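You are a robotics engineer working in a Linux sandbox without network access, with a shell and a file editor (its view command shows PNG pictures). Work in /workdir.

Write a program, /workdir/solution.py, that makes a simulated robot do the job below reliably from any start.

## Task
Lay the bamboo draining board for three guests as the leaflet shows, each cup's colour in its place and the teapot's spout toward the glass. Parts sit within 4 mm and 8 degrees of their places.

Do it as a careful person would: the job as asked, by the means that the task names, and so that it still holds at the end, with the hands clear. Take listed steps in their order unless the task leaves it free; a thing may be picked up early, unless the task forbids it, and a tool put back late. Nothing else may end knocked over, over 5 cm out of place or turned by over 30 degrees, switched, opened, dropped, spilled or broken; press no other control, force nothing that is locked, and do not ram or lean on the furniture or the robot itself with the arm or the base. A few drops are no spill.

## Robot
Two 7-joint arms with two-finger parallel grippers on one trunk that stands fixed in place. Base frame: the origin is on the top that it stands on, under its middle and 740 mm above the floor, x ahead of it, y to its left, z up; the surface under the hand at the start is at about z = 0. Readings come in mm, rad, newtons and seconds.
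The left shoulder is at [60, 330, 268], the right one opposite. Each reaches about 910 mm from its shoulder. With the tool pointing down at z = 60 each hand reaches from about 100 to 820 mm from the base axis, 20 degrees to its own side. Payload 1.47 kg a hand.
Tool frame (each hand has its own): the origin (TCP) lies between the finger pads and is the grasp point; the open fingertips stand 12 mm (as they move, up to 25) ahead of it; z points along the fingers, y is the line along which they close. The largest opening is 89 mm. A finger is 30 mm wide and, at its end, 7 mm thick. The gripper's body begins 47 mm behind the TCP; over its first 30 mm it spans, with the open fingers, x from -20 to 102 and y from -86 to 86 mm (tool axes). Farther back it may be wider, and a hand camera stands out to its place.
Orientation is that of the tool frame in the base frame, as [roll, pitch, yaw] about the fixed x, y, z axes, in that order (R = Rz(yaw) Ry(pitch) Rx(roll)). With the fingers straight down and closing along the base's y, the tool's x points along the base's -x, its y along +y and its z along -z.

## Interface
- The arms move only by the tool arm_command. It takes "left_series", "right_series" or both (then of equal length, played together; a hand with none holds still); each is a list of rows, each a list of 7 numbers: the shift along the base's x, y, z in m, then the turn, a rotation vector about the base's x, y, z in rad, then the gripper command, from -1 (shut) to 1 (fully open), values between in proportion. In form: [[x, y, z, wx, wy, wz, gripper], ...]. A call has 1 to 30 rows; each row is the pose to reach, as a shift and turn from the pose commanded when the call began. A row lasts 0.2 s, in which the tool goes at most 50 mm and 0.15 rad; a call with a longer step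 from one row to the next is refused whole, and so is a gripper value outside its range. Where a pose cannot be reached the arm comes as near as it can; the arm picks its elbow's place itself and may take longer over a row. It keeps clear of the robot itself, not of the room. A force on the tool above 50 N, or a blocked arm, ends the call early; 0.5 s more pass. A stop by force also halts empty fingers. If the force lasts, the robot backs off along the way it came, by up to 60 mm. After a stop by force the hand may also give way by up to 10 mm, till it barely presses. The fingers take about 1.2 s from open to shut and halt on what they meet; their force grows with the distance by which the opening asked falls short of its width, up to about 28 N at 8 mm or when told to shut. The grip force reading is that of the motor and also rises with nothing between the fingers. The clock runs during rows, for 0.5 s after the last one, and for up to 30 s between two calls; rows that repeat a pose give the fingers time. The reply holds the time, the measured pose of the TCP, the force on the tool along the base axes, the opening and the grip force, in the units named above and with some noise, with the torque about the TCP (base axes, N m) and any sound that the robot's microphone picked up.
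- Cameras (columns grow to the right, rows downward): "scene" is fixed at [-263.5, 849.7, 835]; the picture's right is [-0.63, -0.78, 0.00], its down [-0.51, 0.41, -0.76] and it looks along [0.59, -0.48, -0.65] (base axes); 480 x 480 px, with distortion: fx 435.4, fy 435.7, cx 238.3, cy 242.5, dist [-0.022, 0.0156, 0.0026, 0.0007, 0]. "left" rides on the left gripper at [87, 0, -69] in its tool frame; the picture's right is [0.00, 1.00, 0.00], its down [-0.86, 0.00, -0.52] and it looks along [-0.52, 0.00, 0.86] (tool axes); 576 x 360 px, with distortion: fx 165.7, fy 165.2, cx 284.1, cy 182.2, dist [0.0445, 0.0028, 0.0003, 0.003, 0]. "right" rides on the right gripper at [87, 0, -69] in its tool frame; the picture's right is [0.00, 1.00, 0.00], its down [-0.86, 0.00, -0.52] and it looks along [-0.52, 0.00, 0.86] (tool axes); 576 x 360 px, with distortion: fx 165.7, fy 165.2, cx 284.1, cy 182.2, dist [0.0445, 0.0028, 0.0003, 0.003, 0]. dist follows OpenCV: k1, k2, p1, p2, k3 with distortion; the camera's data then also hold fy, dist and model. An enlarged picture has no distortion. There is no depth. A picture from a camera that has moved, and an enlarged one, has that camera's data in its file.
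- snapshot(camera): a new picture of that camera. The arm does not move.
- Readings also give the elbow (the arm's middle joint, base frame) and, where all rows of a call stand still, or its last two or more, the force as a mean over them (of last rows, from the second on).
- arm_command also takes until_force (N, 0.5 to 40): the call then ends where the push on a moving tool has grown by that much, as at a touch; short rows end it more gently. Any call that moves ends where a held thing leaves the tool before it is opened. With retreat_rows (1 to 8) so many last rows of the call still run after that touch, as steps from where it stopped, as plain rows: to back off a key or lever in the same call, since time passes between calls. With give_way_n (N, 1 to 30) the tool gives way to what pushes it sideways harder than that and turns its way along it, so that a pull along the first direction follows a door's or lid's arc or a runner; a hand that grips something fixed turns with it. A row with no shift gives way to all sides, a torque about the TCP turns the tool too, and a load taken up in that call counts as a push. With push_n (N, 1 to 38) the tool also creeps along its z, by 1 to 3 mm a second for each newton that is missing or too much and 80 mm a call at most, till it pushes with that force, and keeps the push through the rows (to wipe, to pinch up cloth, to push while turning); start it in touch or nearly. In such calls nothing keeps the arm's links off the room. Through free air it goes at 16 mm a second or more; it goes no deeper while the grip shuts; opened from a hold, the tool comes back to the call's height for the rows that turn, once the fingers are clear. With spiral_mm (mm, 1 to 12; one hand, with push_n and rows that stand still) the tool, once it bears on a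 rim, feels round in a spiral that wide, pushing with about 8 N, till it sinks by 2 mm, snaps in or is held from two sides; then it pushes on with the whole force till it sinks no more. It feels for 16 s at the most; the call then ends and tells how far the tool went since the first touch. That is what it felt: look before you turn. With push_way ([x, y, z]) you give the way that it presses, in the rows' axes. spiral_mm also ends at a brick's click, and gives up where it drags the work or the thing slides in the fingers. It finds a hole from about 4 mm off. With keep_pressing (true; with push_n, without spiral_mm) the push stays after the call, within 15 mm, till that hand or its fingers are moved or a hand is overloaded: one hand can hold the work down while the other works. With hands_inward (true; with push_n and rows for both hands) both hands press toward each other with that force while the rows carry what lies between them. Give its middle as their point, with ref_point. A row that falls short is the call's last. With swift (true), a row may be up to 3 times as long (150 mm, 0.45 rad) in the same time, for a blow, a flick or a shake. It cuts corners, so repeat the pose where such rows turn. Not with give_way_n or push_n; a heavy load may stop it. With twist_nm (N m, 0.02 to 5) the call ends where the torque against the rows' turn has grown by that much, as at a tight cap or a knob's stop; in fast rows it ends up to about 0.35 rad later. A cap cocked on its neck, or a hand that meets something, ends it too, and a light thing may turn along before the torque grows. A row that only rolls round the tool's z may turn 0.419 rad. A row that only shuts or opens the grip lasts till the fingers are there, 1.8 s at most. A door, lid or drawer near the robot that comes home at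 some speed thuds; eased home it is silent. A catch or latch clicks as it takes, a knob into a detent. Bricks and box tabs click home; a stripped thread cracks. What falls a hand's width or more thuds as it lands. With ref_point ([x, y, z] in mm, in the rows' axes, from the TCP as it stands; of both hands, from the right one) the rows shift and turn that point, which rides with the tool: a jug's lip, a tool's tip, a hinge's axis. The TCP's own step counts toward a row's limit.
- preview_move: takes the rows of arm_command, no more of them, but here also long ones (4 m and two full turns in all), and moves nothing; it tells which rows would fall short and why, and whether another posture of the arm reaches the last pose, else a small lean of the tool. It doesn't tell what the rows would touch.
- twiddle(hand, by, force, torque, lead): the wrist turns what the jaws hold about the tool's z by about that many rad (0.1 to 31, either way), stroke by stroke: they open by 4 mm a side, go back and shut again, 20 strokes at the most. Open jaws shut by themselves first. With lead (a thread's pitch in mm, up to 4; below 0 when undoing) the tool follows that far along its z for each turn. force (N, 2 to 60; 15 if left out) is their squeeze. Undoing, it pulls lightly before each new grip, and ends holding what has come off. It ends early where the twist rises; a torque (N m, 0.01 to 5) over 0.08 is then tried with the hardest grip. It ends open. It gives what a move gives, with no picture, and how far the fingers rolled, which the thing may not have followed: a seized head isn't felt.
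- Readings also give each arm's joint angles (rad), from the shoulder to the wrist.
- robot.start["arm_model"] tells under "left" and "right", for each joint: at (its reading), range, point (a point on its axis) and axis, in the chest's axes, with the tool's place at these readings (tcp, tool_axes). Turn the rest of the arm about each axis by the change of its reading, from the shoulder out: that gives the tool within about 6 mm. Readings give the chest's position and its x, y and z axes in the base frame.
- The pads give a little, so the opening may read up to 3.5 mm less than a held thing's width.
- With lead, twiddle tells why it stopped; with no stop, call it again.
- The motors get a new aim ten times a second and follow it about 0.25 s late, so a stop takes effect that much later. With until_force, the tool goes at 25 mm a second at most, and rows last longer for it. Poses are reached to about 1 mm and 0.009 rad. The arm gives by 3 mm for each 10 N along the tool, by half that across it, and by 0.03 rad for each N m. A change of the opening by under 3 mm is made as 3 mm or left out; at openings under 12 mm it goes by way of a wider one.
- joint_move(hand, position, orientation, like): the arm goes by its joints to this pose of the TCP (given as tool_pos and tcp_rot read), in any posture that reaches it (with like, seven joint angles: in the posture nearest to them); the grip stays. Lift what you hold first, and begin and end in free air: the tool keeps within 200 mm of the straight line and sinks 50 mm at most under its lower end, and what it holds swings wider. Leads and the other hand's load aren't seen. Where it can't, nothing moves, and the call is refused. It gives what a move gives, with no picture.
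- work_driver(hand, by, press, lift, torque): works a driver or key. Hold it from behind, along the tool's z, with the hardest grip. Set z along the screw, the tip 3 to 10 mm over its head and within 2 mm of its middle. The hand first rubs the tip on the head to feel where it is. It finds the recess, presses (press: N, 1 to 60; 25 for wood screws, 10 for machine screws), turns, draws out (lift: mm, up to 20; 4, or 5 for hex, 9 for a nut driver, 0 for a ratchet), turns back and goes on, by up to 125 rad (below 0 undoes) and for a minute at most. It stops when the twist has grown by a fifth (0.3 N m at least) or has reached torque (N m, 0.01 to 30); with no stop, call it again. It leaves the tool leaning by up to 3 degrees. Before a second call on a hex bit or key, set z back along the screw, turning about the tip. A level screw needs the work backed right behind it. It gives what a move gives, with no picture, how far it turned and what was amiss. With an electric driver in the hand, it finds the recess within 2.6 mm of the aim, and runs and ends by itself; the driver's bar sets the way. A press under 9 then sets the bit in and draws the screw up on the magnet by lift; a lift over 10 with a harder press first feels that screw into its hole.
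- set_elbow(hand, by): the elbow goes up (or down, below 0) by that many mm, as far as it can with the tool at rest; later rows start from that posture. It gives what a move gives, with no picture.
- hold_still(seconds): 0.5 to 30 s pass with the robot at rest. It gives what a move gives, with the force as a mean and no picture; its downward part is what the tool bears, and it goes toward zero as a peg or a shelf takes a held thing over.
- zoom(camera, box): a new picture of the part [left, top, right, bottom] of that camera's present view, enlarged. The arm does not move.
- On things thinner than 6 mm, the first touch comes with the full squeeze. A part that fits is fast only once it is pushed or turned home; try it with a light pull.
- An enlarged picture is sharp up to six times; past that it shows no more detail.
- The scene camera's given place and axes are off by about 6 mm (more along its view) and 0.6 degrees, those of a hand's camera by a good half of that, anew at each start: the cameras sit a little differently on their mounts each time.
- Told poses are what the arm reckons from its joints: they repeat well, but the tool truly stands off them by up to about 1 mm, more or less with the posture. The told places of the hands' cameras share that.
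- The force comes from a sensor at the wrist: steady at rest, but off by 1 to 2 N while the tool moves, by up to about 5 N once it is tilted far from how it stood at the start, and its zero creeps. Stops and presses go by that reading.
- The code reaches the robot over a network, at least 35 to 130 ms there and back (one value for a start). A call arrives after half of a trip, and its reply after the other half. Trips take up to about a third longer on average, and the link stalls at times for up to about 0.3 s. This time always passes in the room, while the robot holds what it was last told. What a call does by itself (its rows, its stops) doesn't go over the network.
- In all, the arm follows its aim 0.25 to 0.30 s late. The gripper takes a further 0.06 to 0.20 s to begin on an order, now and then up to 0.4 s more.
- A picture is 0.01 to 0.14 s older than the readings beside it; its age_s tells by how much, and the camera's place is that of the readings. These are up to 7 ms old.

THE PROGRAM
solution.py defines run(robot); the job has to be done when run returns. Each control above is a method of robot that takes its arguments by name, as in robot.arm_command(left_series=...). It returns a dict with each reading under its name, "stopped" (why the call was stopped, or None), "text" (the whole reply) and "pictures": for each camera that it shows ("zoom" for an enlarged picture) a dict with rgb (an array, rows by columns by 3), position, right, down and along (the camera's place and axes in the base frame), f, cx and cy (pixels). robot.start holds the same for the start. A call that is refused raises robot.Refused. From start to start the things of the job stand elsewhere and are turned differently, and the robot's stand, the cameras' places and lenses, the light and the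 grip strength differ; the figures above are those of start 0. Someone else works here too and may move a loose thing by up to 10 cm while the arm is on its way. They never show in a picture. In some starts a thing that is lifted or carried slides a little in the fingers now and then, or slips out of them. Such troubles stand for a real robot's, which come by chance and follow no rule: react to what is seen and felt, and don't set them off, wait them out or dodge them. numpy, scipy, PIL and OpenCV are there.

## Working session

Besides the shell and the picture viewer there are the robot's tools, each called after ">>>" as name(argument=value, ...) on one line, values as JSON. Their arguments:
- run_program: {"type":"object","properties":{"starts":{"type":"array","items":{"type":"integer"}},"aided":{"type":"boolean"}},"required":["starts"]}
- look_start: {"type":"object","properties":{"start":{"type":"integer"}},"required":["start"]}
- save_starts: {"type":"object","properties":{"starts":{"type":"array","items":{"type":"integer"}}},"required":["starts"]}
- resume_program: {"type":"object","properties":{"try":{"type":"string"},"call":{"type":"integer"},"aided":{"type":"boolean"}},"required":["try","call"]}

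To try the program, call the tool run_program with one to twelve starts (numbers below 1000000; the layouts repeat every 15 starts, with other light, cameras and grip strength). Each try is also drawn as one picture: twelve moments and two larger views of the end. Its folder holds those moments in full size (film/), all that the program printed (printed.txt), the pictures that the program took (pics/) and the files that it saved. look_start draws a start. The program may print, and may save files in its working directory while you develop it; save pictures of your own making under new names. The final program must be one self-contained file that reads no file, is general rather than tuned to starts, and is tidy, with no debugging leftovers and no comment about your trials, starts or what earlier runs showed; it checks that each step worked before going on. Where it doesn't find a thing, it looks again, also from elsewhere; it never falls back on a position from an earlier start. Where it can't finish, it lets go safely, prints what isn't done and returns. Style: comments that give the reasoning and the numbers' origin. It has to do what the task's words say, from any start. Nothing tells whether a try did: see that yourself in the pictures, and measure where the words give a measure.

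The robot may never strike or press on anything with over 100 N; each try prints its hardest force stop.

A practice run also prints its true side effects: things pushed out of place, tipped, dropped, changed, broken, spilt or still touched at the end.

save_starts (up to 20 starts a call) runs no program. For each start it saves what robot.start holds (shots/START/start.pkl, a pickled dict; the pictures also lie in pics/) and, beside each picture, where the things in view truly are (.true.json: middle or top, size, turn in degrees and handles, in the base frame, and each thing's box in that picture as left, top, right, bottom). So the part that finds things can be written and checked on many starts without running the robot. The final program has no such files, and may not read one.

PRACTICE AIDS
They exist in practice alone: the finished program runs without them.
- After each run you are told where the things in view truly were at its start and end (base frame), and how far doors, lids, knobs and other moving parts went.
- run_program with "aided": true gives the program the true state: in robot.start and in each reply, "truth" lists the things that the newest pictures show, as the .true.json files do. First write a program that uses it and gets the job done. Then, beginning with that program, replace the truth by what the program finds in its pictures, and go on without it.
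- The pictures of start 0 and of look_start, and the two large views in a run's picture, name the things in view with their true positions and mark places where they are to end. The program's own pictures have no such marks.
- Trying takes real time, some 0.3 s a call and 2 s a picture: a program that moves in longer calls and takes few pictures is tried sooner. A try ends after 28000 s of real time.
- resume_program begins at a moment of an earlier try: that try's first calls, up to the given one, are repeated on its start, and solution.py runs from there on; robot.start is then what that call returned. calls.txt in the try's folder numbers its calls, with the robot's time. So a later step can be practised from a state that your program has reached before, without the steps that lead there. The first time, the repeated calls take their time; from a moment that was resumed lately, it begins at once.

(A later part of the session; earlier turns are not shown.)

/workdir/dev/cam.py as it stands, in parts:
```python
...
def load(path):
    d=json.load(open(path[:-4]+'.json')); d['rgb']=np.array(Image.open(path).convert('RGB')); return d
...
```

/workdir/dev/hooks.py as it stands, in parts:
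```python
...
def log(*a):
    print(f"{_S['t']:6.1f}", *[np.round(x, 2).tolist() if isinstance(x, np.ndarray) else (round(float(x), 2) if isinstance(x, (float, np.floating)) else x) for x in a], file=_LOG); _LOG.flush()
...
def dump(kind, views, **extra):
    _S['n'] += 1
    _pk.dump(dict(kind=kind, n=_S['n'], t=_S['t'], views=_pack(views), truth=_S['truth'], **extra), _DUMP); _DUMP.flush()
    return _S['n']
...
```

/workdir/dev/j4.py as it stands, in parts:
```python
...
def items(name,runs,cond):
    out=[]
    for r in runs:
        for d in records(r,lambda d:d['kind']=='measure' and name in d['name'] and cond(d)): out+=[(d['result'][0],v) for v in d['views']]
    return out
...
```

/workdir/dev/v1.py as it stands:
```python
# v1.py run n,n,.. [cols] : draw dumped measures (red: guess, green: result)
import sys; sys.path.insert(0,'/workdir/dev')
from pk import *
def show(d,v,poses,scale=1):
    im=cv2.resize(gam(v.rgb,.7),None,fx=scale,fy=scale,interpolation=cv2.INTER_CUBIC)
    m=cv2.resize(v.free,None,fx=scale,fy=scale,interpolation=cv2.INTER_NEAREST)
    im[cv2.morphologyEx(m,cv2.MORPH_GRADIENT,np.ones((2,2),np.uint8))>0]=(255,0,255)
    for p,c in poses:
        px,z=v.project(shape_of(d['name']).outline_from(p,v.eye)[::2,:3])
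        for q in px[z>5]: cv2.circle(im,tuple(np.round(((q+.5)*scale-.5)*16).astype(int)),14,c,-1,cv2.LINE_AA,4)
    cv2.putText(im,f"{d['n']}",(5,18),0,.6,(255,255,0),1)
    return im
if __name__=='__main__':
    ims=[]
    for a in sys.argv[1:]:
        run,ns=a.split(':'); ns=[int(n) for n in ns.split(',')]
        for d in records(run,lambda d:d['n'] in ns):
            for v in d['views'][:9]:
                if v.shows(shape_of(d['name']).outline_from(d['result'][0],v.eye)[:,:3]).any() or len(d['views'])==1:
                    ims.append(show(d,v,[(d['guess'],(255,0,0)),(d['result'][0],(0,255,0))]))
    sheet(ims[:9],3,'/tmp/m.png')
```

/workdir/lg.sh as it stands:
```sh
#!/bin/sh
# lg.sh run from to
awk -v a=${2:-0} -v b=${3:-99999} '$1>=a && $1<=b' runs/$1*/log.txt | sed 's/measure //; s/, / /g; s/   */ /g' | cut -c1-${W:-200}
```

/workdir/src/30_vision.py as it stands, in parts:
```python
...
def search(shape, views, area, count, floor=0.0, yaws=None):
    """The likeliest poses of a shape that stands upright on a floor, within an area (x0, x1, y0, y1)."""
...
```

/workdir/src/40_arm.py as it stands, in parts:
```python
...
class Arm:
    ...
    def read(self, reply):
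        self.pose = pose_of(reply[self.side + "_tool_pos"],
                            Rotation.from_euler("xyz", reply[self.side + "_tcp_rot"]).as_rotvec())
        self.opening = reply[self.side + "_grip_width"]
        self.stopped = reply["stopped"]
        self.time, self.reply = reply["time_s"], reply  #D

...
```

```bash
cd /workdir && for r in 016 017 019 020; do for f in runs/${r}_start*/log.txt; do echo -n "$(echo $f | cut -c6-17): $(grep -c '  down' $f)/$(grep -c '  left \[' $f)/$(grep -c '  spiral' $f)  "; done; echo; done; W=200 ./lg.sh 020_start113 150 182; grep -A14 "spiral" runs/020_start113/log.txt | head -40
```

```text
016_start60/: 0/0/0  016_start61/: 15/15/0  016_start62/: 0/0/0  016_start64/: 0/0/0  016_start65/: 0/0/0  016_start66/: 15/15/0  016_start67/: 15/15/0  016_start70/: 0/0/0  016_start71/: 0/0/0  016_start72/: 0/0/0  016_start73/: 0/0/0  016_start74/: 0/0/0  
017_start75/: 15/15/0  017_start77/: 15/15/0  017_start79/: 17/15/1  017_start80/: 15/15/0  017_start85/: 15/16/0  017_start86/: 17/17/0  017_start87/: 16/16/0  017_start88/: 15/15/0  
019_start104: 17/17/0  019_start115: 24/23/0  019_start98/: 0/0/0  019_start99/: 19/19/0  
020_start106: 19/15/2  020_start108: 17/15/2  020_start111: 17/15/1  020_start112: 22/19/1  020_start113: 24/17/5  020_start114: 18/16/1  020_start119: 18/16/1  020_start130: 21/16/5  
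 151.4 8 leaf jar moved [0.09 0.16 -0.19] tilt 0.5 yaw 0.0 sup 0.71 seen 0.69 err [0.2 -0.2 0.6] ttilt 0
 151.4 hold 49.3 [1.96 2.76 47.55]
 151.4 travel left [[611.63 -0.83 112.87 0.04 0.0] [341.54 -0.45 142.58 -0.07 0.01]]
 158.8 9 leaf jar moved [-0.08 -0.06 -0.3] tilt 0.22 yaw 0.0 sup 0.78 seen 0.7 err [0.6 0.3 0.7] ttilt 1
 158.8 hold 49.3 [1.93 2.85 47.85]
 158.8 10 board moved [0.1 1.49 -0.31] tilt 0.0 yaw -0.02 sup 0.96 seen 0.48 err [-0.8 1.4 -0.8] ttilt 0
 158.8 11 board moved [0.18 0.03 -0.0] tilt 0.0 yaw 0.0 sup 0.96 seen 0.51 err [-0.6 1.4 -0.8] ttilt 0
 158.8 12 blue cups' coaster moved [0.49 0.07 0.0] tilt 0.0 yaw 0.04 sup 0.65 seen 1.0 err [-0.0 1.4 -0.5] ttilt 0
 163.3 13 leaf jar moved [-0.02 -0.39 0.23] tilt 0.28 yaw -0.0 sup 0.79 seen 0.69 err [0.7 -0.9 0.5] ttilt 1
 163.3 hold 49.3 [2.1 3.2 47.62]
 163.3 14 board moved [0.08 -0.26 0.17] tilt 0.0 yaw 0.0 sup 0.97 seen 0.33 err [-0.7 1.1 -0.6] ttilt 0
 165.2 over [0.59 0.13 7.88] tool err [0.18 -0.51 -0.13]
 166.8 down [0.6 0.69 5.59] True
 167.6 15 leaf jar moved [-0.9 0.97 0.28] tilt 2.11 yaw 0.03 sup 0.8 seen 0.68 err [0.8 -0.7 -0.1] ttilt 3
 167.6 hold 49.3 [0.83 2.81 47.36]
 167.6 16 board moved [-0.06 0.01 0.09] tilt 0.0 yaw 0.01 sup 0.97 seen 0.33 err [-0.8 1.1 -0.5] ttilt 0
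 169.2 over [-0.41 -0.74 7.9] tool err [-0.52 0.13 -0.08]
 170.7 down [-0.15 -1.03 5.2] True
 175.8 STOPPED arm_command stopped in row 1 (left hand): it sank and bears again or is held from two sides; the commanded pose is now the measured one
 175.8 spiral [2.43 -1.08 -5.89] time_s: 175.8
 178.7 17 board moved [-0.17 0.09 -0.23] tilt 0.0 yaw -0.01 sup 0.96 seen 0.5 err [-0.9 1.2 -0.8] ttilt 0
 178.7 18 leaf jar moved [0.0 2.54 6.59] tilt 0.22 yaw -0.03 sup 0.81 seen 1.0 err [-0.8 0.4 -0.1] ttilt 0
 178.7 left [-0.11 -1.07 -0.0] home True
 178.7 pot rest plan 2.1 left [171.3 -1.24 33.28 0.2 0.35] None
 178.7 travel left [[341.33 -0.46 148.28 -0.08 -0.01] [171.3 -1.24 148.28 0.2 0.35]]
 175.8   spiral [2.43, -1.08, -5.89] time_s: 175.8
left_tool_pos: [366.6, 179.9, 70.4]
left_tcp_rot: [3.138, -0.009, -0.534]
left_wrist_force: [0.0, -0.1, 1.1]
left_mean force: [-0.34, -1.31, 3.3]
left_ft_torque: [-0.02, 0.0, 0.01]
left_grip_width: 48.6
left_grip_force: 4.8
left_joint angles: [0.447, -0.126, 0.007, 2.705, 0.01, 0.553, -0.087]
left_elbow: [74.1, 323.1, 565.2]
right_tool_pos: [265.3, -588.5, 449.8]
right_tcp_rot: [-3.138, 0.002, -0.899]
right_wrist_force: [0.4, -0.1, 0.3]
right_mean force: [0.32, -0.13, 0.23]
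right_f
--
 467.0   spiral [-0.84, -3.5, 0.32] time_s: 467.0
left_tool_pos: [251.6, 175.4, 59.0]
left_tcp_rot: [3.135, -0.003, -1.571]
left_wrist_force: [0.6, -1.4, -0.4]
left_mean force: [-1.06, -0.31, 4.05]
left_ft_torque: [0.0, 0.02, -0.04]
left_grip_width: 51.8
left_grip_force: 22.4
left_joint angles: [1.054, -0.471, -0.492, 3.007, -0.38, 0.593, -0.642]
left_elbow: [36.0, 422.0, 550.0]
right_tool_pos: [265.1, -588.6, 449.9]
right_tcp_rot: [-3.138, 0.0, -0.902]
right_wrist_force: [0.4, -0.9, 0.0]
right_mean force: [0.33, -0.8, 0.08]
right
--
 533.1   spiral [2.55, 0.06, -0.24] time_s: 533.1
left_tool_pos: [265.2, 588.4, 450.1]
left_tcp_rot: [-3.138, -0.004, 0.897]
left_wrist_force: [0.0, -0.2, -0.4]
left_mean force: [0.07, -0.26, -0.62]
left_ft_torque: [0.0, 0.01, -0.02]
left_grip_width: 61.4
left_grip_force: 0.1
```

```bash
cd /workdir && ls runs/020_start113 runs/019_start99; for r in 017 019 020; do for f in runs/${r}_start*/log.txt; do echo "$(echo $f | cut -c6-17): $(grep mount $f | sed 's/, / /g; s/  */ /g' | cut -d' ' -f3- | tr '\n' '|')"; done; done; cat dev/st.py
```

```text
runs/019_start99:
calls.txt
dump.pkl
film
film.png
log.txt
pics
printed.txt
solution.py

runs/020_start113:
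calls.txt
dump.pkl
film
film.png
log.txt
pics
printed.txt
solution.py
017_start75/: mount [-0.83 -1.92 -5.6] [-6.88 1.92 0.55] [291.99 265.41 -0.0] -81.25 0.94|mount [3.44 0.75 -5.51] [0.74 -4.96 0.64] [291.87 265.46 -0.0] -81.15 0.95|
017_start77/: mount [0.57 -2.05 0.63] [1.96 -3.17 8.06] [319.88 -239.39 0.0] -90.01 0.94|mount [0.77 0.65 2.95] [2.12 -3.67 0.04] [320.33 -240.0 0.0] -90.08 0.93|
017_start79/: mount [3.39 2.85 -4.2] [-9.83 -1.87 0.44] [320.22 -89.87 -0.0] -90.07 0.94|mount [-1.91 -2.56 0.98] [0.85 0.14 2.8] [320.41 -90.71 -0.0] -90.08 0.94|
017_start80/: mount [0.03 -0.36 8.8] [3.44 -4.75 1.52] [288.21 -119.79 -0.0] -91.69 0.95|mount [0.33 1.82 -3.99] [-0.54 5.86 5.83] [288.0 -120.0 -0.0] -91.63 0.96|
017_start85/: mount [2.83 4.96 1.04] [-4.95 4.94 -0.54] [319.09 10.59 -0.0] -90.04 0.95|mount [1.04 0.16 2.92] [-5.24 -6.68 -2.74] [320.08 10.0 -0.0] -90.01 0.95|
017_start86/: mount [2.47 0.8 0.61] [-5.76 -7.1 3.33] [306.19 140.07 0.0] -93.17 0.94|mount [-2.33 4.4 -3.62] [-0.17 5.94 -4.61] [306.27 140.95 0.0] -93.03 0.96|
017_start87/: mount [-0.74 -0.24 2.25] [-5.03 -5.1 0.34] [378.48 270.67 0.0] -94.87 0.95|mount [0.19 -0.87 0.26] [-6.78 0.45 0.55] [380.62 270.37 0.0] -94.96 0.96|
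017_start88/: mount [0.65 2.62 0.55] [4.83 -1.28 3.35] [293.09 95.47 0.0] -83.18 0.95|mount [3.02 -0.36 5.31] [1.47 2.99 -0.73] [293.57 95.84 0.0] -83.18 0.96|
019_start104: mount [-1.43 1.84 -3.55] [-11.63 -4.56 -3.22] [321.41 160.31 -0.0] -89.99 0.94|mount [0.61 1.39 2.46] [0.96 -2.58 -4.96] [321.12 160.63 -0.0] -89.88 0.96|
019_start115: mount [-0.66 -0.27 10.66] [4.42 2.52 -3.81] [318.68 11.21 -0.0] -90.0 0.95|mount [3.02 2.04 -7.58] [-2.2 4.5 0.76] [320.24 10.08 -0.0] -90.03 0.95|
019_start98/: mount [1.09 2.55 4.01] [5.37 -1.05 -4.45] [319.17 59.79 0.0] -90.05 0.95|mount [-0.83 0.53 3.36] [0.02 -2.44 -1.02] [320.2 59.86 0.0] -90.02 0.96|
019_start99/: mount [1.84 3.45 2.42] [3.11 -1.28 -2.07] [320.57 161.15 -0.0] -89.91 0.96|mount [2.39 0.05 -3.12] [2.03 2.49 -3.25] [320.76 159.7 -0.0] -90.01 0.96|
020_start106: mount [-0.87 1.44 3.45] [1.64 -2.09 4.72] [321.25 59.2 -0.0] -90.02 0.94|mount [-1.6 -1.46 0.34] [4.86 -5.04 -3.58] [319.93 59.67 -0.0] -89.99 0.94|
020_start108: mount [-2.73 2.61 3.97] [4.45 -1.24 1.68] [318.72 170.69 -0.0] -91.63 0.95|mount [-2.09 0.83 1.24] [-1.84 -2.01 -3.52] [318.27 170.24 -0.0] -91.64 0.95|
020_start111: mount [5.13 0.47 -1.53] [-4.25 0.95 3.34] [288.05 42.49 -0.0] -90.4 0.95|mount [5.66 2.53 -1.45] [-2.9 1.5 -0.8] [287.88 42.12 -0.0] -90.29 0.95|
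020_start112: mount [-3.72 0.66 -3.13] [-1.33 -5.93 2.72] [316.75 276.94 -0.0] -89.73 0.94|mount [0.35 -0.37 -4.53] [-0.06 -0.19 -0.33] [316.81 275.23 -0.0] -89.7 0.96|
020_start113: mount [0.55 -0.68 -0.62] [11.25 3.69 -0.54] [319.4 61.68 -0.0] -89.97 0.96|mount [3.01 3.74 -0.9] [0.09 3.47 8.1] [319.12 59.89 -0.0] -89.99 0.95|
020_start114: mount [3.02 -2.77 5.33] [-1.93 2.61 4.06] [320.04 160.87 -0.0] -90.0 0.95|mount [-0.66 1.23 -3.9] [7.32 -0.39 1.46] [319.89 159.76 -0.0] -90.0 0.96|
020_start119: mount [2.38 0.6 5.99] [-0.77 3.37 2.59] [321.2 160.32 -0.0] -90.04 0.95|mount [0.59 5.18 -1.7] [-5.2 -1.29 -4.6] [319.99 160.08 -0.0] -90.01 0.96|
020_start130: mount [-2.3 -1.08 2.47] [-1.9 7.36 1.0] [320.95 10.32 -0.0] -90.02 0.95|mount [-1.95 -1.07 -1.82] [1.79 -0.48 3.92] [320.09 9.9 -0.0] -89.98 0.96|
# hold statistics from logs
import re,sys,glob,collections,numpy as np
S=collections.defaultdict(list)
for f in sorted(sum((glob.glob(f'/workdir/runs/{a}*/log.txt') for a in sys.argv[1:]),[])):
    L=open(f).read().splitlines(); plan=''
    for i,l in enumerate(L):
        m=re.match(r'\s*[\d.]+ (.*) plan ([\d.]+) (\w+) \[(.*?)\]',l)
        if m: plan=f"{m.group(2)} lean {m.group(4).split(',')[-1]}"
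        if ' gripped ' in l: g=l.split('gripped')[1]
        if '  hold ' in l:
            m=re.search(r'measure \d+ (.*) moved \[(.*?)\] tilt ([\d.]+).*sup ([\d.-]+) seen ([\d.]+)(.*)',L[i-1]); k=m.group(1).split()[-2 if m.group(1).endswith('cup') else -1]
            mv=np.array(eval(m.group(2))); S[k].append((float(m.group(4)),float(m.group(5)),float(m.group(3)),np.linalg.norm(mv),float(l.split()[2])))
            if float(m.group(4))<0.55 or float(m.group(3))>3 or np.linalg.norm(mv)>3.5: print(f[14:26],l.split()[0],k,plan,'mv',mv,'tilt',m.group(3),'sup',m.group(4),m.group(6))
for k,v in S.items():
    v=np.array(v); print(k,len(v),'sup',np.percentile(v[:,0],[0,5,50]).round(2),'seen',np.percentile(v[:,1],[0,50]).round(2),'tilt',np.percentile(v[:,2],[50,95,100]).round(1),'open',v[:,4].min(),v[:,4].max())
```

```bash
cd /workdir && W=170 ./lg.sh 020_start113 96 152; echo; W=170 ./lg.sh 020_start113 422 470;
```

```text
 96.6 mount [3.01 3.74 -0.9] [0.09 3.47 8.1] [319.12 59.89 -0.0] -89.99 0.95
 96.6 leaflet [548.12 60.46 0.0] 0.87
 96.6 candidates 
 96.6 find 1 [('leaf jar' [474.0 -120.0 -0.0]) ('pot rest' [115.0 169.0 0.0]) ('glass' [529.0 -399.0 0.0]) ('teapot' [505.0 513.0 0.0]) ('sieve' [371.0 -345.0 0.0]) ('lid
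 96.6 leaf jar plan 0.0 left [611.71 -0.83 47.54 0.04 0.0] None
 96.6 travel right [[469.88 0.99 180.0 2.1 0.0] [330.0 -0.9 450.0 0.0 0.0]]
 135.2 travel left [[330.0 0.9 450.0 0.0 0.0] [611.71 -0.83 155.54 0.04 0.0]]
 140.8 2 board moved [0.95 1.29 0.0] tilt 0.0 yaw -0.03 sup 0.94 seen 0.3 err [0.1 1.2 -0.5] ttilt 0
 140.8 3 green tasting cup moved [0.78 1.37 0.0] tilt 0.0 yaw 0.0 sup 0.96 seen 0.8 err [-0.6 1.2 -0.5] ttilt 0
 140.8 4 leaf jar moved [0.43 1.12 0.0] tilt 0.0 yaw 0.0 sup 0.9 seen 1.0 err [-0.6 1.6 -0.5] ttilt 0
 144.0 5 leaf jar moved [0.43 -0.22 0.33] tilt 0.0 yaw 0.0 sup 0.88 seen 1.0 err [-0.2 1.4 -0.2] ttilt 0
 147.2 6 leaf jar moved [0.2 -0.47 -0.04] tilt 0.0 yaw 0.0 sup 0.7 seen 0.83 err [-0.0 0.9 -0.2] ttilt 0
 148.5 gripped 49.3 offset [0.89 0.04 47.91]
 148.5 7 leaf jar moved [-1.26 -2.84 0.55] tilt 0.47 yaw 0.0 sup 0.69 seen 0.69 err [0.1 -0.4 0.3] ttilt 0
 148.5 hold 49.3 [2.01 2.93 47.36]
 151.4 8 leaf jar moved [0.09 0.16 -0.19] tilt 0.5 yaw 0.0 sup 0.71 seen 0.69 err [0.2 -0.2 0.6] ttilt 0
 151.4 hold 49.3 [1.96 2.76 47.55]
 151.4 travel left [[611.63 -0.83 112.87 0.04 0.0] [341.54 -0.45 142.58 -0.07 0.01]]

 422.9 89 board moved [0.11 0.01 0.04] tilt 0.0 yaw -0.02 sup 0.97 seen 0.42 err [-0.5 1.4 -0.6] ttilt 0
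 422.9 90 lid moved [1.25 1.32 0.61] tilt 0.35 yaw -0.0 sup 0.7 seen 0.96 err [-1.0 1.2 -0.4] ttilt 0
 422.9 left [-0.91 1.21 0.0] home True
 422.9 green cups' coaster plan 0.23 left [320.5 -0.01 30.54 1.46 0.0] None
 422.9 travel left [[408.98 -0.71 159.54 -0.07 -0.0] [320.5 -0.01 159.54 1.46 0.0]]
 431.3 91 board moved [0.56 0.18 -0.0] tilt 0.0 yaw 0.33 sup 0.95 seen 0.13 err [0.1 1.6 -0.6] ttilt 0
 431.3 92 white cups' coaster moved [0.23 0.8 0.0] tilt 0.0 yaw 0.02 sup 0.72 seen 0.83 err [-0.1 1.7 -0.5] ttilt 0
 431.3 93 green cups' coaster moved [0.67 -0.2 -0.0] tilt 0.0 yaw 0.05 sup 0.91 seen 1.0 err [0.1 1.2 -0.5] ttilt 0
 434.5 94 green cups' coaster moved [0.25 -0.49 -0.33] tilt 0.0 yaw -0.12 sup 0.84 seen 1.0 err [0.4 0.7 -0.8] ttilt 0
 436.1 95 green cups' coaster moved [0.02 0.58 0.32] tilt 0.0 yaw -0.0 sup 0.8 seen 1.0 err [0.4 1.2 -0.5] ttilt 0
 437.5 gripped 51.8 offset [1.07 -0.61 30.21]
 437.5 96 green cups' coaster moved [1.84 -1.14 0.64] tilt 0.45 yaw 0.02 sup 0.8 seen 0.81 err [0.2 1.5 0.0] ttilt 0
 437.5 hold 51.8 [0.17 1.36 29.57]
 440.2 97 green cups' coaster moved [-0.03 -0.09 -0.02] tilt 0.44 yaw -0.1 sup 0.79 seen 0.81 err [0.7 1.1 1.1] ttilt 0
 440.2 hold 51.8 [0.08 1.34 29.6]
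 440.2 travel left [[321.43 -0.02 155.21 1.46 0.0] [249.52 -0.67 155.21 -0.9 0.01]]
 446.2 98 green cups' coaster moved [0.05 0.06 -0.29] tilt 0.16 yaw 0.08 sup 0.71 seen 0.81 err [-1.1 1.0 -0.3] ttilt 0
 446.2 hold 51.8 [0.03 1.29 29.89]
 446.2 99 board moved [-0.31 0.24 -0.03] tilt 0.0 yaw -0.03 sup 0.98 seen 0.16 err [-0.8 1.7 -0.7] ttilt 0
 446.2 100 board moved [-0.29 0.25 -0.0] tilt 0.0 yaw -0.04 sup 0.98 seen 0.16 err [-0.8 1.7 -0.6] ttilt 0
 451.0 101 green cups' coaster moved [0.02 0.02 0.06] tilt 0.18 yaw -0.08 sup 0.74 seen 0.81 err [-0.8 1.2 0.2] ttilt 0
 451.0 hold 51.8 [0.0 1.28 29.83]
 451.0 102 board moved [-0.48 0.63 -0.19] tilt 0.0 yaw -0.04 sup 0.98 seen 0.16 err [-1.0 2.1 -0.8] ttilt 0
 454.4 over [0.21 0.4 7.62] tool err [0.29 -0.28 -0.38]
 455.5 down [0.11 0.3 6.52] True
 456.3 103 green cups' coaster moved [-0.01 0.0 -0.01] tilt 0.14 yaw 0.0 sup 0.75 seen 0.81 err [-1.0 1.2 0.4] ttilt 0
 456.3 hold 51.8 [0.0 1.29 29.83]
 456.3 104 board moved [-0.46 0.54 -0.23] tilt 0.0 yaw -0.03 sup 0.98 seen 0.16 err [-0.9 2.0 -0.9] ttilt 0
 459.3 over [-0.03 -0.16 8.03] tool err [0.1 0.14 0.02]
 460.6 down [0.21 -0.26 5.23] True
 467.0 STOPPED arm_command stopped in row 1 (left hand): it sank and bears again or is held from two sides; the commanded pose is now the measured one
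 467.0 spiral [-0.84 -3.5 0.32] time_s: 467.0
 469.3 105 board moved [-0.41 0.45 -0.07] tilt 0.0 yaw -0.06 sup 0.98 seen 0.15 err [-0.9 1.9 -0.7] ttilt 0
 469.3 106 green cups' coaster moved [1.99 0.08 1.77] tilt 0.34 yaw -0.13 sup 0.71 seen 1.0 err [-0.9 1.4 1.4] ttilt 0
 469.3 left [-0.92 -1.51 -0.0] home True
 469.3 white cups' coaster plan 0.64 right [686.37 1.22 30.54 0.65 0.0] None
 469.3 travel left [[246.13 -0.68 98.0 -0.89 -0.0] [330.0 0.9 450.0 0.0 0.0]]
```

```bash
cd /workdir && diff runs/019_start99/solution.py runs/020_start113/solution.py | head -150; for r in 016 017 019 020; do for f in runs/${r}_start*/log.txt; do grep -q "  hold" $f && echo "$(echo $f | cut -c6-17): $(grep -A2 '  gripped' $f | grep hold | sed 's/[][,]//g' | awk '{printf "%s ", $5}')"; done; done
```

```text
741a742,746
>     def bend(self, tool):
>         """The angle between the forearm and the tool.  Near 0 two joints line up, and the robot may find no way."""
>         elbow, middle = self.link_points(tool)
>         return np.arccos(np.clip(tool[:3, 2] @ (middle - elbow) / (FOREARM / 2), -1, 1))
> 
822c827,829
< FOUND_LYING = 0.58  # any two straight edges side by side give a part on its side up to 0.55
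---
> # A part on its side is told by its silhouette.  Any two straight edges side by side give that
> # up to 0.55 in a search, while from close by a glossy one in the hand's shade gives as little as 0.3.
> THERE_LYING, FOUND_LYING = 0.25, 0.58
839a847,854
>     @property
>     def state(self):
>         return self.shape, self.carrier, self.offset
> 
>     @state.setter
>     def state(self, state):
>         self.shape, self.carrier, self.offset = state
> 
841c856
<         self.carrier, self.offset, other.carrier, other.offset = other.carrier, other.offset, self.carrier, self.offset
---
>         self.state, other.state = other.state, self.state
947,948c962
<         thing.put(None)
<         thing.shape = thing.kind
---
>         thing.state = thing.kind, None, None
1021,1022c1035
<         for shape in (AROMA_CUP, TASTING_CUP):
<             self.sort_by_colour([thing for thing in things if thing.shape is shape], views)
---
>         self.sort_by_colour(things, views)
1029,1037c1042,1052
<     def sort_by_colour(cups, views):
<         """Share out the poses among these cups of one shape so that each gets the one of its colour."""
<         found = [(cup.offset, cup.carrier, tint_inside(cup.shape, cup.pose, views)) for cup in cups if cup.offset is not None]
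<         order = min(itertools.permutations(cups, len(found)), key=lambda order: sum(
<             np.linalg.norm(tint - TINTS[cup.name.split()[0]]) for cup, (_, _, tint) in zip(order, found)))
<         for cup in cups:
<             cup.put(None)
<         for cup, (offset, carrier, _) in zip(order, found):
<             cup.offset, cup.carrier = offset, carrier
---
>     def sort_by_colour(things, views):
>         """Share out the poses among the cups of each kind so that each gets the one of its colour."""
>         for kind in (AROMA_CUP, TASTING_CUP):
>             cups = [thing for thing in things if thing.kind is kind]
>             found = [(cup.state, tint_inside(cup.shape, cup.pose, views)) for cup in cups if cup.offset is not None]
>             order = min(itertools.permutations(cups, len(found)), key=lambda order: sum(
>                 np.linalg.norm(tint - TINTS[cup.name.split()[0]]) for cup, (_, tint) in zip(order, found)))
>             for cup in cups:
>                 cup.state = kind, None, None
>             for cup, (state, _) in zip(order, found):
>                 cup.state = state
1131,1132c1146,1148
<         return ((max(0, 15 - room) / 10) ** 2 + (max(0, 40 - slack) / 30) ** 2
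<                 + (max(0, 10 - berth) / 8) ** 2 + 0.05 * twist ** 2)
---
>         bend = min(arm.bend(tool), arm.bend(raised(tool, rise)))
>         return ((max(0, 15 - room) / 10) ** 2 + (max(0, 40 - slack) / 30) ** 2 + (max(0, 10 - berth) / 8) ** 2
>                 + (max(0, 0.5 - bend) / 0.25) ** 2 + 0.05 * twist ** 2)
1448c1464
<                 last = other.pose
---
>                 last = other.state
1452c1468
<                     other.put(last)
---
>                     other.state = last
1471c1487
<         if score > THERE and seen > 0.25:
---
>         if score > (THERE_LYING if thing.has_fallen else THERE) and seen > 0.25:
1501,1502c1517
<         for shape in (AROMA_CUP, TASTING_CUP):
<             scene.sort_by_colour([part for part in scene.parts if part.shape is shape and part.carrier is not None], views)
---
>         scene.sort_by_colour([part for part in scene.parts if part.carrier is not None], views)
1806,1831d1820
< 
< def _knock(job, name):
<     thing=[p for p in job.scene.parts if p.name==name][0]
<     for _ in range(3):
<         try:
<             plan=job.planner.plan_aside(thing); arm=plan.arm
<             job.pick(thing,plan); goal=job.carry(thing,plan.spot,0); break
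<         except Trouble as t:
<             log('TROUBLE knock',t)
<             if thing.carrier is plan.arm: job.free_hand(thing)
<     else: return
<     for sign in (-1,1):
<         hinge=pose_of(thing.pose[:3,3]); hinge[:3,:3]=arm.aim[:3,:3]
<         tool=hinge@pose_of(turn=(0,-sign*0.75,0))@inverse(hinge)@arm.aim
<         tool=raised(tool,-thing.pose[2,3]+thing.shape.width*.35+12)
<         if arm.reaches(tool): break
<     arm.slide(tool,10); arm.grip(FULL_OPENING); arm.slide(raised(arm.aim,120))
<     x,y=thing.pose[:2,3]; job.scene.forget(thing); job.look_for_lost(x,y,300)
<     log('KNOCKED',name,thing.has_fallen,None if thing.pose is None else true_error(thing,thing.pose),[ (t['centre'],t.get('tilt')) for t in _S['truth'] if name.split()[-2] in t['name'] and name.split()[-1] in t['name'] and name.split()[0] in t['name']])
< def _work(self):
<     self.find_board(); self.survey(); self.look_everywhere()
<     for name in ('leaf jar','green aroma cup'): _knock(self,name)
<     for _ in range(3):
<         self.lay_parts(); self.inspect()
<         if all(part.is_home for part in self.scene.parts): break
< Job.work=_work
016_start61/: 0.25 -0.48 -0.2 -0.43 0.37 -0.47 -0.05 0.93 0.29 0.3 0.73 -0.17 0.79 0.24 0.52 
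016_start66/: -2.18 -0.96 -0.62 -0.87 0.59 -0.37 -0.04 -0.57 0.57 -0.25 0.03 -0.17 0.06 0.66 -0.06 
016_start67/: 1.07 -0.74 1.29 -0.8 0.7 -0.44 -0.25 -0.81 -0.08 -0.96 -1.02 1.07 0.62 0.63 0.55 0.25 0.74 
017_start75/: 0.78 0.74 0.31 0.73 -0.07 0.43 1.2 0.35 0.73 0.24 0.14 0.57 0.72 0.44 0.32 
017_start77/: -0.64 0.68 0.21 0.15 0.05 0.48 -0.81 -0.19 -0.77 -0.04 0.19 0.26 0.41 0.12 0.27 
017_start79/: -0.19 -0.16 0.33 0.18 0.18 -0.74 -0.35 0.29 0.45 0.28 0.04 0.15 0.47 0.36 0.36 
017_start80/: 0.58 -0.2 0.2 0.13 0.25 0.15 -0.55 -0.33 0.16 -0.71 0.42 0.18 0.21 0.08 0.14 0.41 
017_start85/: 0.97 -0.48 0.44 1.06 -0.29 -0.25 -0.36 -0.12 -0.37 0.37 0.01 0.21 -0.01 0.38 0.13 -0.35 
017_start86/: 0.86 0.32 1.01 1.29 -0.4 -0.32 -0.2 1.12 -0.15 -0.51 -0.47 -0.11 0.17 0.37 0.81 0.07 0.3 0.2 0.14 
017_start87/: 1.87 -0.6 0.35 -0.8 0.41 0.48 -0.45 0.05 -1.05 -1.17 0.34 0.33 0.71 0.65 0.07 0.25 
017_start88/: 0.65 0.08 -0.19 -0.09 -0.09 0.55 -0.03 -0.76 -0.63 1.21 0.22 0.59 -0.19 1.34 0.13 
019_start104: 1.69 -0.57 -0.17 -0.15 0.92 -0.27 -0.23 -0.06 0.64 -0.16 -0.19 0.68 0.74 0.68 0.75 0.77 0.84 
019_start115: 0.8 0.93 0.06 -2.22 -0.15 1.11 0.1 1.01 -0.04 1.2 1.26 1.27 1.06 0.74 0.98 0.13 1.12 0.86 1.22 0.06 0.1 1.27 0.27 -0.0 1.15 
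019_start98/: 0.49 -0.27 
019_start99/: 0.0 -0.29 -1.61 0.8 1.15 -0.22 1.04 0.83 0.99 1.1 1.19 1.12 1.16 -0.04 -0.21 1.36 1.27 -0.14 -0.1 -0.24 
020_start106: -0.38 -0.16 -0.1 -0.38 0.1 -0.09 -0.23 -0.44 0.04 0.35 -0.5 -0.05 0.21 0.13 -0.11 
020_start108: 0.46 0.59 0.18 0.46 0.5 0.72 0.51 0.29 0.53 0.27 0.12 0.26 0.28 0.48 0.39 
020_start111: -0.82 0.9 -0.03 0.57 -0.1 0.72 0.09 0.79 -0.03 0.08 0.05 -0.16 0.07 0.99 0.2 
020_start112: -0.17 1.01 0.32 1.02 1.01 1.03 0.94 1.0 0.86 1.21 1.17 0.49 1.13 0.5 0.48 1.24 0.85 1.27 1.03 
020_start113: 2.93 1.4 -0.05 1.14 -0.04 1.48 1.36 -0.12 1.26 1.47 1.15 -0.07 1.5 -0.04 -0.02 0.06 0.25 
020_start114: 1.93 0.92 0.84 0.11 0.9 0.98 0.63 0.77 0.93 0.84 0.83 0.89 1.06 0.09 0.07 -0.14 
020_start119: 2.85 0.65 0.72 0.56 0.27 0.68 0.62 0.24 0.61 0.34 0.13 -0.01 0.23 0.22 0.3 0.17 
020_start130: 0.43 0.68 0.06 0.58 -0.21 0.89 0.86 0.65 0.28 0.62 0.87 -0.1 -0.24 0.04 -0.24 0.76 
```

```bash
cd /workdir && cat > dev/s2.py <<'E'
import re,sys,glob,numpy as np
for a in sys.argv[1:]:
    R=[]
    for f in sorted(glob.glob(f'/workdir/runs/{a}*/log.txt')):
        L=open(f).read().splitlines(); last={}; name=None
        for i,l in enumerate(L):
            m=re.match(r'\s*[\d.]+ (.*) plan ([\d.]+) (\w+) \[(.*?)\] (.*)',l)
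            if m: name,arm,spot=m[1],m[3],m[5]; att=0
            m=re.search(r'measure \d+ (.*) moved .*sup ([\d.-]+) seen ([\d.]+) err (\[.*?\])',l)
            if m: last[m[1]]=np.array(eval(m[4]))
            m=re.search(r'  over (\[.*?\]) tool err (\[.*?\])',l)
            if m and spot=='None':
                d=re.search(r'down (\[.*?\])',L[i+1])
                if not d: continue
                d=np.array(eval(d[1])); rel=last[name]-last['board']
                R.append((f[14:26],l.split()[0],name,arm,att,rel,d,np.array(eval(m[2])))); att+=1
    first=[r for r in R if r[4]==0]
    bad=[r for r in first if r[6][2]>3]
    print(a,len(first),'edge',len(bad),'rel rms',np.sqrt(np.mean([r[5]**2 for r in first],0)).round(2),'mean',np.mean([r[5] for r in first],0).round(2),'down xy rms',np.sqrt(np.mean([r[6][:2]**2 for r in first],0)).round(2),'z ok mean',np.mean([r[6][2] for r in first if r[6][2]<3]).round(2))
    for r in bad: print('   ',r[0],r[1],r[2],r[3],'rel',r[5].round(1),'down',r[6])
E
python3 dev/s2.py 016 017 019 020; sed -n 1,12p runs/020_start113/calls.txt | cut -c1-200
```

```text
016 45 edge 0 rel rms [0.61 0.66 0.68] mean [-0.22  0.01  0.56] down xy rms [0.39 0.35] z ok mean 0.22
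017 122 edge 1 rel rms [0.74 0.58 0.78] mean [ 0.06 -0.07  0.6 ] down xy rms [0.38 0.39] z ok mean 0.28
    017_start79/ 156.9 leaf jar right rel [1.6 2.2 2. ] down [-0.41  0.19  5.3 ]
019 52 edge 1 rel rms [0.67 0.82 0.87] mean [ 0.   -0.2   0.58] down xy rms [0.46 0.35] z ok mean 0.39
    019_start115 1364.8 white tasting cup right rel [ 0.4 -0.9  0.4] down [-0.46  0.43  3.54]
020 126 edge 27 rel rms [0.61 0.65 0.81] mean [-0.08 -0.25  0.66] down xy rms [0.4  0.36] z ok mean 0.27
    020_start106 213.8 pot rest left rel [-0.2 -0.5  0.5] down [-0.45 -0.51  4.81]
    020_start106 260.0 glass left rel [ 0.  -0.5  2.1] down [ 0.01 -0.15  6.25]
    020_start106 505.1 green cups' coaster left rel [-0.2 -0.6  0.4] down [-0.08  0.68  5.12]
    020_start106 666.2 white aroma cup left rel [-0.1 -0.2  0.7] down [-0.41  0.22  3.85]
    020_start108 464.3 green cups' coaster left rel [-0.6 -0.2  0.9] down [-0.22  0.04  4.72]
    020_start108 521.7 white cups' coaster left rel [-0.8 -1.1  0.2] down [0.68 0.21 5.46]
    020_start111 674.7 white aroma cup right rel [-0.8 -1.7  0. ] down [0.14 0.24 4.34]
    020_start111 776.6 white tasting cup left rel [-0.8  0.8  1.1] down [ 0.38 -0.14  4.59]
    020_start112 198.9 pot rest left rel [-0.3 -0.4  0.8] down [-0.1   0.24  5.48]
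    020_start112 577.8 green aroma cup left rel [-0.6 -0.5  0.5] down [-0.31  0.19  3.79]
    020_start112 1026.3 lid left rel [-1.1  0.   0.1] down [-0.58  0.78  6.23]
    020_start113 165.2 leaf jar left rel [ 1.4 -2.   1.1] down [0.6  0.69 5.59]
    020_start113 454.4 green cups' coaster left rel [ 0.2 -0.9  1. ] down [0.11 0.3  6.52]
    020_start113 509.8 white cups' coaster right rel [ 0.4 -1.9  1. ] down [ 0.05 -0.2   5.18]
    020_start113 610.9 green aroma cup left rel [-0.4 -0.4  1.3] down [-0.11  0.05  4.44]
    020_start113 688.5 blue aroma cup right rel [ 0.4 -0.2  0.4] down [-0.93 -0.76  5.3 ]
    020_start113 839.3 blue tasting cup right rel [-0.6 -1.  -0.1] down [ 0.22 -0.45  4.45]
    020_start113 889.3 blue tasting cup left rel [-0.3 -0.1  0.5] down [0.51 0.09 3.37]
    020_start114 162.9 leaf jar left rel [ 2.1 -1.2  1.2] down [0.72 0.59 4.99]
    020_start114 197.8 leaf jar left rel [-0.1 -0.8  1.2] down [ 0.2  -0.21  3.95]
    020_start119 187.0 leaf jar left rel [ 1.1 -0.4  1.1] down [-0.26  0.22  4.04]
    020_start119 227.3 pot rest left rel [ 0.1 -0.5  1.3] down [-0.57 -0.68  3.53]
    020_start130 204.7 pot rest left rel [-0.3  0.   1.3] down [-0.18 -0.4   4.39]
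    020_start130 480.4 green cups' coaster left rel [-0.1 -0.4  0.8] down [-0.16 -0.09  5.32]
    020_start130 537.0 white cups' coaster left rel [-0.2 -1.4  0.3] down [ 0.11 -0.81  5.19]
    020_start130 614.7 blue cups' coaster left rel [-0.2 -0.1  0.4] down [-0.01  0.1   5.26]
    020_start130 656.0 green aroma cup left rel [-0.3  0.2  0.1] down [-0.04  0.74  4.98]
1 1.0 s arm_command
2 1.9 s arm_command
3 5.6 s joint_move
4 5.7 s zoom
5 5.8 s zoom
6 5.9 s zoom
7 6.0 s zoom
8 9.5 s joint_move
9 9.6 s zoom
10 9.7 s zoom
11 9.8 s zoom
12 9.9 s zoom
```

```bash
cd /workdir && cat > dev/s3.py <<'E'
import re,sys,glob,numpy as np,collections
for a in sys.argv[1:]:
    R=collections.defaultdict(list); T=[]; G=collections.defaultdict(list)
    for f in sorted(glob.glob(f'/workdir/runs/{a}*/log.txt')):
        L=open(f).read().splitlines(); d=None
        for i,l in enumerate(L):
            m=re.match(r'\s*[\d.]+ (.*) plan ([\d.]+) (\w+) \[(.*?)\] (.*)',l)
            if m: name,arm,spot=m[1],m[3],m[5]; k=name.split()[-2 if name.endswith('cup') else -1]; d=None; sp=False
            m=re.search(r'  gripped ([\d.]+)',l)
            if m: G[k].append(float(m[1]))
            m=re.search(r'  down (\[.*?\])',l)
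            if m: d=np.array(eval(m[1])); T.append(float(l.split()[0])-float(L[i-1].split()[0])) if d[2]<2 else None
            if '  spiral' in l: sp=True
            m=re.search(r'  left (\[.*?\])',l)
            if m and d is not None and spot=='None' and not sp: R[k].append(np.array(eval(m[1]))-d)
    print(a,'t',np.mean(T).round(2))
    for k,v in R.items(): v=np.array(v); print('   ',k,len(v),'shift rms',np.sqrt((v[:,:2]**2).mean(0)).round(2),'mean',v[:,:2].mean(0).round(2),'grip',np.percentile(G[k],[0,50,100]).round(1))
E
python3 dev/s3.py 017 019 020; python3 dev/v1.py 020_start113:101,102,103,104,105,106
```

```text
017 t 1.88
    jar 7 shift rms [0.69 1.12] mean [ 0.35 -0.95] grip [48.4 49.4 50.8]
    rest 8 shift rms [0.37 0.28] mean [-0.23 -0.15] grip [56.9 57.8 58.1]
    glass 9 shift rms [0.7  0.36] mean [-0.12  0.27] grip [55.9 56.4 58. ]
    teapot 9 shift rms [0.35 0.62] mean [ 0.27 -0.27] grip [57.2 58.  58.1]
    sieve 8 shift rms [0.22 0.39] mean [-0.08 -0.14] grip [56.8 58.2 58.8]
    lid 8 shift rms [0.39 0.3 ] mean [-0.21 -0.17] grip [13.5 14.  14.1]
    coaster 30 shift rms [0.36 0.24] mean [ 0.06 -0.04] grip [51.9 52.  52.1]
    aroma 21 shift rms [0.54 0.51] mean [-0.15 -0.03] grip [31.2 32.4 32.5]
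    tasting 21 shift rms [0.28 0.28] mean [0.12 0.01] grip [47.2 48.4 48.8]
019 t 1.78
    jar 6 shift rms [1.   0.22] mean [0.59 0.16] grip [32.1 50.2 51.7]
    rest 3 shift rms [1.48 0.38] mean [-0.97  0.02] grip [58. 58. 58.]
    glass 3 shift rms [0.7 0.8] mean [-0.44  0.61] grip [56.8 57.5 58. ]
    teapot 3 shift rms [0.54 0.71] mean [-0.49  0.54] grip [58. 58. 58.]
    sieve 2 shift rms [1.08 0.61] mean [-0.62  0.36] grip [56.8 57.8 58.8]
    lid 3 shift rms [1.47 1.07] mean [-0.69 -0.05] grip [13.6 13.7 14. ]
    coaster 9 shift rms [0.87 0.63] mean [-0.21  0.08] grip [51.9 51.9 52.1]
    aroma 14 shift rms [0.88 0.45] mean [-0.44  0.08] grip [31.2 32.1 49.2]
    tasting 9 shift rms [0.54 0.34] mean [-0.1  0.1] grip [31.5 48.  50.4]
020 t 1.94
    jar 7 shift rms [0.98 0.61] mean [-0.16 -0.09] grip [48.3 49.6 50.8]
    teapot 9 shift rms [0.88 0.65] mean [0.08 0.26] grip [57.9 58.  58.1]
    sieve 8 shift rms [0.85 1.05] mean [-0.09  0.45] grip [58.1 58.4 58.9]
    lid 10 shift rms [1.25 0.95] mean [-0.89  0.58] grip [13.5 14.  14.1]
    coaster 17 shift rms [1.01 0.71] mean [-0.19  0.37] grip [51.8 52.  52.1]
    aroma 23 shift rms [1.09 0.73] mean [-0.13 -0.06] grip [31.6 32.  32.5]
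    tasting 23 shift rms [0.78 0.48] mean [0.35 0.12] grip [46.8 48.3 48.8]
    rest 4 shift rms [1.33 0.92] mean [-1.3   0.37] grip [57.6 58.  58.1]
    glass 7 shift rms [0.58 0.45] mean [-0.3   0.43] grip [56.2 57.2 58. ]
```

View /tmp/m.png

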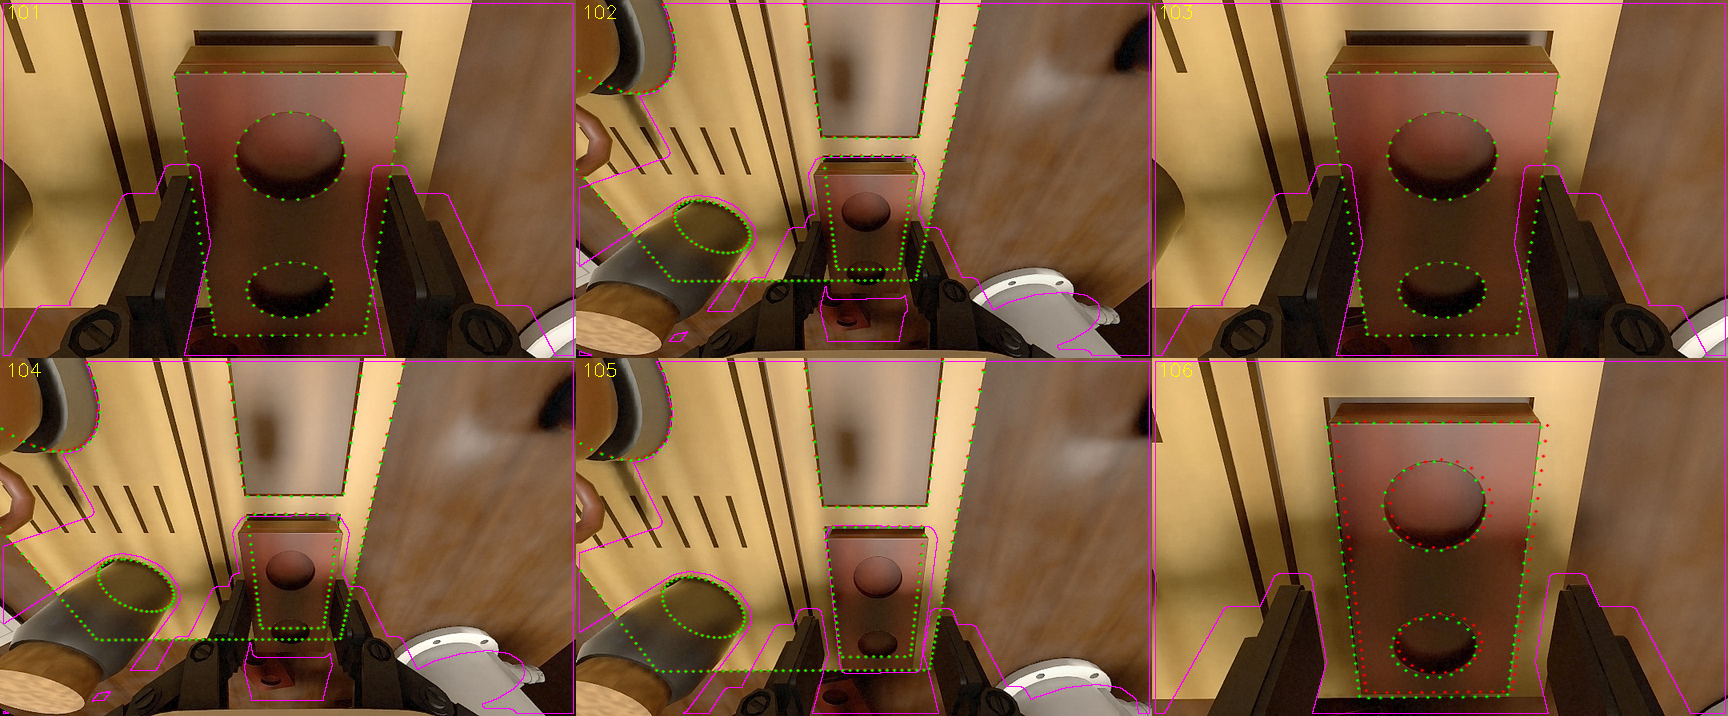

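```bash
cd /workdir && cat > dev/s4.py <<'E'
import pickle,glob,sys,numpy as np
from scipy.spatial.transform import Rotation as Ro
for f in sorted(sum((glob.glob(f'/workdir/runs/{a}*/dump.pkl') for a in sys.argv[1:]),[])):
    fh=open(f,'rb'); V=[]
    while True:
        try: d=pickle.load(fh)
        except EOFError: break
        if d['kind']=='measure':
            v=d['views'][0]; c=np.linalg.inv(v['tool'])@v['told']; V.append([*c[:3,3],*Ro.from_matrix(c[:3,:3]).as_rotvec()*1000])
    V=np.array(V); U=np.unique(V.round(2),axis=0)
    print(f[14:26],len(V),(U if len(U)<4 else np.array([V.mean(0),V.std(0),np.abs(V-V.mean(0)).max(0)])).round(2).tolist())
E
python3 dev/s4.py 017 019 020; cat start0/pics/000_left.json; echo; ls runs/020_start113/pics | head -5
```

```text
017_start75/ 236 [[86.78, 0.24, -68.98, -425.21, -424.37, 1527.49], [0.57, 0.47, 0.37, 1.92, 1.82, 1.06], [1.22, 1.07, 0.81, 3.89, 4.32, 2.53]]
017_start77/ 229 [[86.68, 0.01, -68.36, -425.9, -426.34, 1528.43], [0.41, 0.38, 0.38, 1.14, 1.05, 0.75], [1.3, 1.38, 1.28, 9.93, 3.94, 3.65]]
017_start79/ 228 [[86.62, -0.04, -68.59, -426.46, -425.69, 1527.53], [0.37, 0.35, 0.45, 0.95, 0.85, 0.66], [1.09, 1.01, 2.22, 4.92, 2.28, 2.9]]
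017_start80/ 238 [[86.65, -0.12, -68.65, -426.23, -426.26, 1527.91], [0.37, 0.3, 0.35, 1.14, 1.08, 0.76], [1.16, 0.87, 1.18, 2.7, 2.59, 1.94]]
017_start85/ 202 [[86.67, 0.12, -68.49, -425.74, -425.37, 1527.91], [0.38, 0.53, 0.42, 0.93, 1.02, 0.75], [1.02, 1.21, 1.21, 5.92, 4.2, 2.15]]
017_start86/ 280 [[86.71, 0.06, -68.93, -425.62, -425.57, 1528.63], [0.51, 0.59, 0.4, 1.16, 1.33, 0.74], [1.05, 1.4, 1.13, 3.81, 3.79, 1.88]]
017_start87/ 246 [[86.38, 0.06, -68.92, -426.28, -426.34, 1528.78], [0.48, 0.62, 0.39, 1.16, 1.04, 0.92], [1.12, 1.22, 1.24, 3.37, 2.79, 7.28]]
017_start88/ 226 [[86.7, 0.2, -68.85, -425.77, -426.18, 1528.66], [0.46, 0.56, 0.42, 0.87, 0.85, 0.64], [1.14, 1.39, 1.19, 2.15, 2.64, 1.81]]
019_start104 262 [[86.1, -0.71, -69.0, -428.55, -426.24, 1528.95], [86.63, 0.11, -68.35, -427.27, -425.35, 1529.73]]
019_start115 362 [[86.36, -0.18, -68.27, -425.0, -425.06, 1529.98], [87.04, 0.77, -69.22, -425.76, -426.52, 1529.43]]
019_start98/ 92 [[87.5, -0.44, -69.1, -426.27, -427.24, 1529.42]]
019_start99/ 281 [[86.36, -0.43, -68.37, -423.26, -426.35, 1529.84], [86.7, 0.97, -69.2, -424.59, -427.33, 1528.55]]
020_start106 245 [[85.96, -0.3, -69.27, -424.85, -426.01, 1529.02], [86.9, -0.09, -68.4, -425.36, -426.34, 1528.6]]
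020_start108 243 [[86.1, 0.28, -69.0, -424.16, -424.96, 1531.26], [87.1, -0.21, -68.9, -425.06, -425.99, 1530.15]]
020_start111 232 [[86.3, 0.64, -69.3, -424.62, -426.3, 1529.07], [86.6, -0.11, -68.7, -424.27, -427.18, 1527.62]]
020_start112 331 [[86.5, 0.99, -69.1, -425.49, -426.22, 1527.99], [86.76, 0.04, -68.27, -425.98, -425.76, 1529.73]]
020_start113 278 [[86.14, 0.76, -69.13, -424.49, -425.6, 1528.3], [86.5, -0.26, -68.2, -425.84, -425.36, 1527.85]]
020_start114 244 [[86.6, 0.06, -68.7, -425.75, -426.55, 1528.11], [87.2, 0.62, -69.0, -426.68, -425.78, 1528.36]]
020_start119 242 [[85.6, 0.34, -69.0, -425.43, -424.86, 1528.58], [87.06, 0.07, -67.97, -424.06, -425.41, 1527.95]]
020_start130 252 [[85.8, 0.59, -69.0, -425.77, -426.27, 1527.75], [86.7, -0.48, -68.7, -426.16, -425.58, 1527.54]]
{"position": [331.8, 404.9, 417.2], "right": [-0.0006, 1.0, 0.0019], "down": [0.856, -0.0005, 0.517], "along": [0.517, 0.0019, -0.856], "f": 165.7, "cx": 284.1, "cy": 182.2, "fy": 165.2, "dist": [0.0445, 0.0028, 0.0003, 0.003, 0], "model": "radial", "age_s": 0.079}
000_left.json
000_left.png
000_right.json
000_right.png
000_scene.json
```

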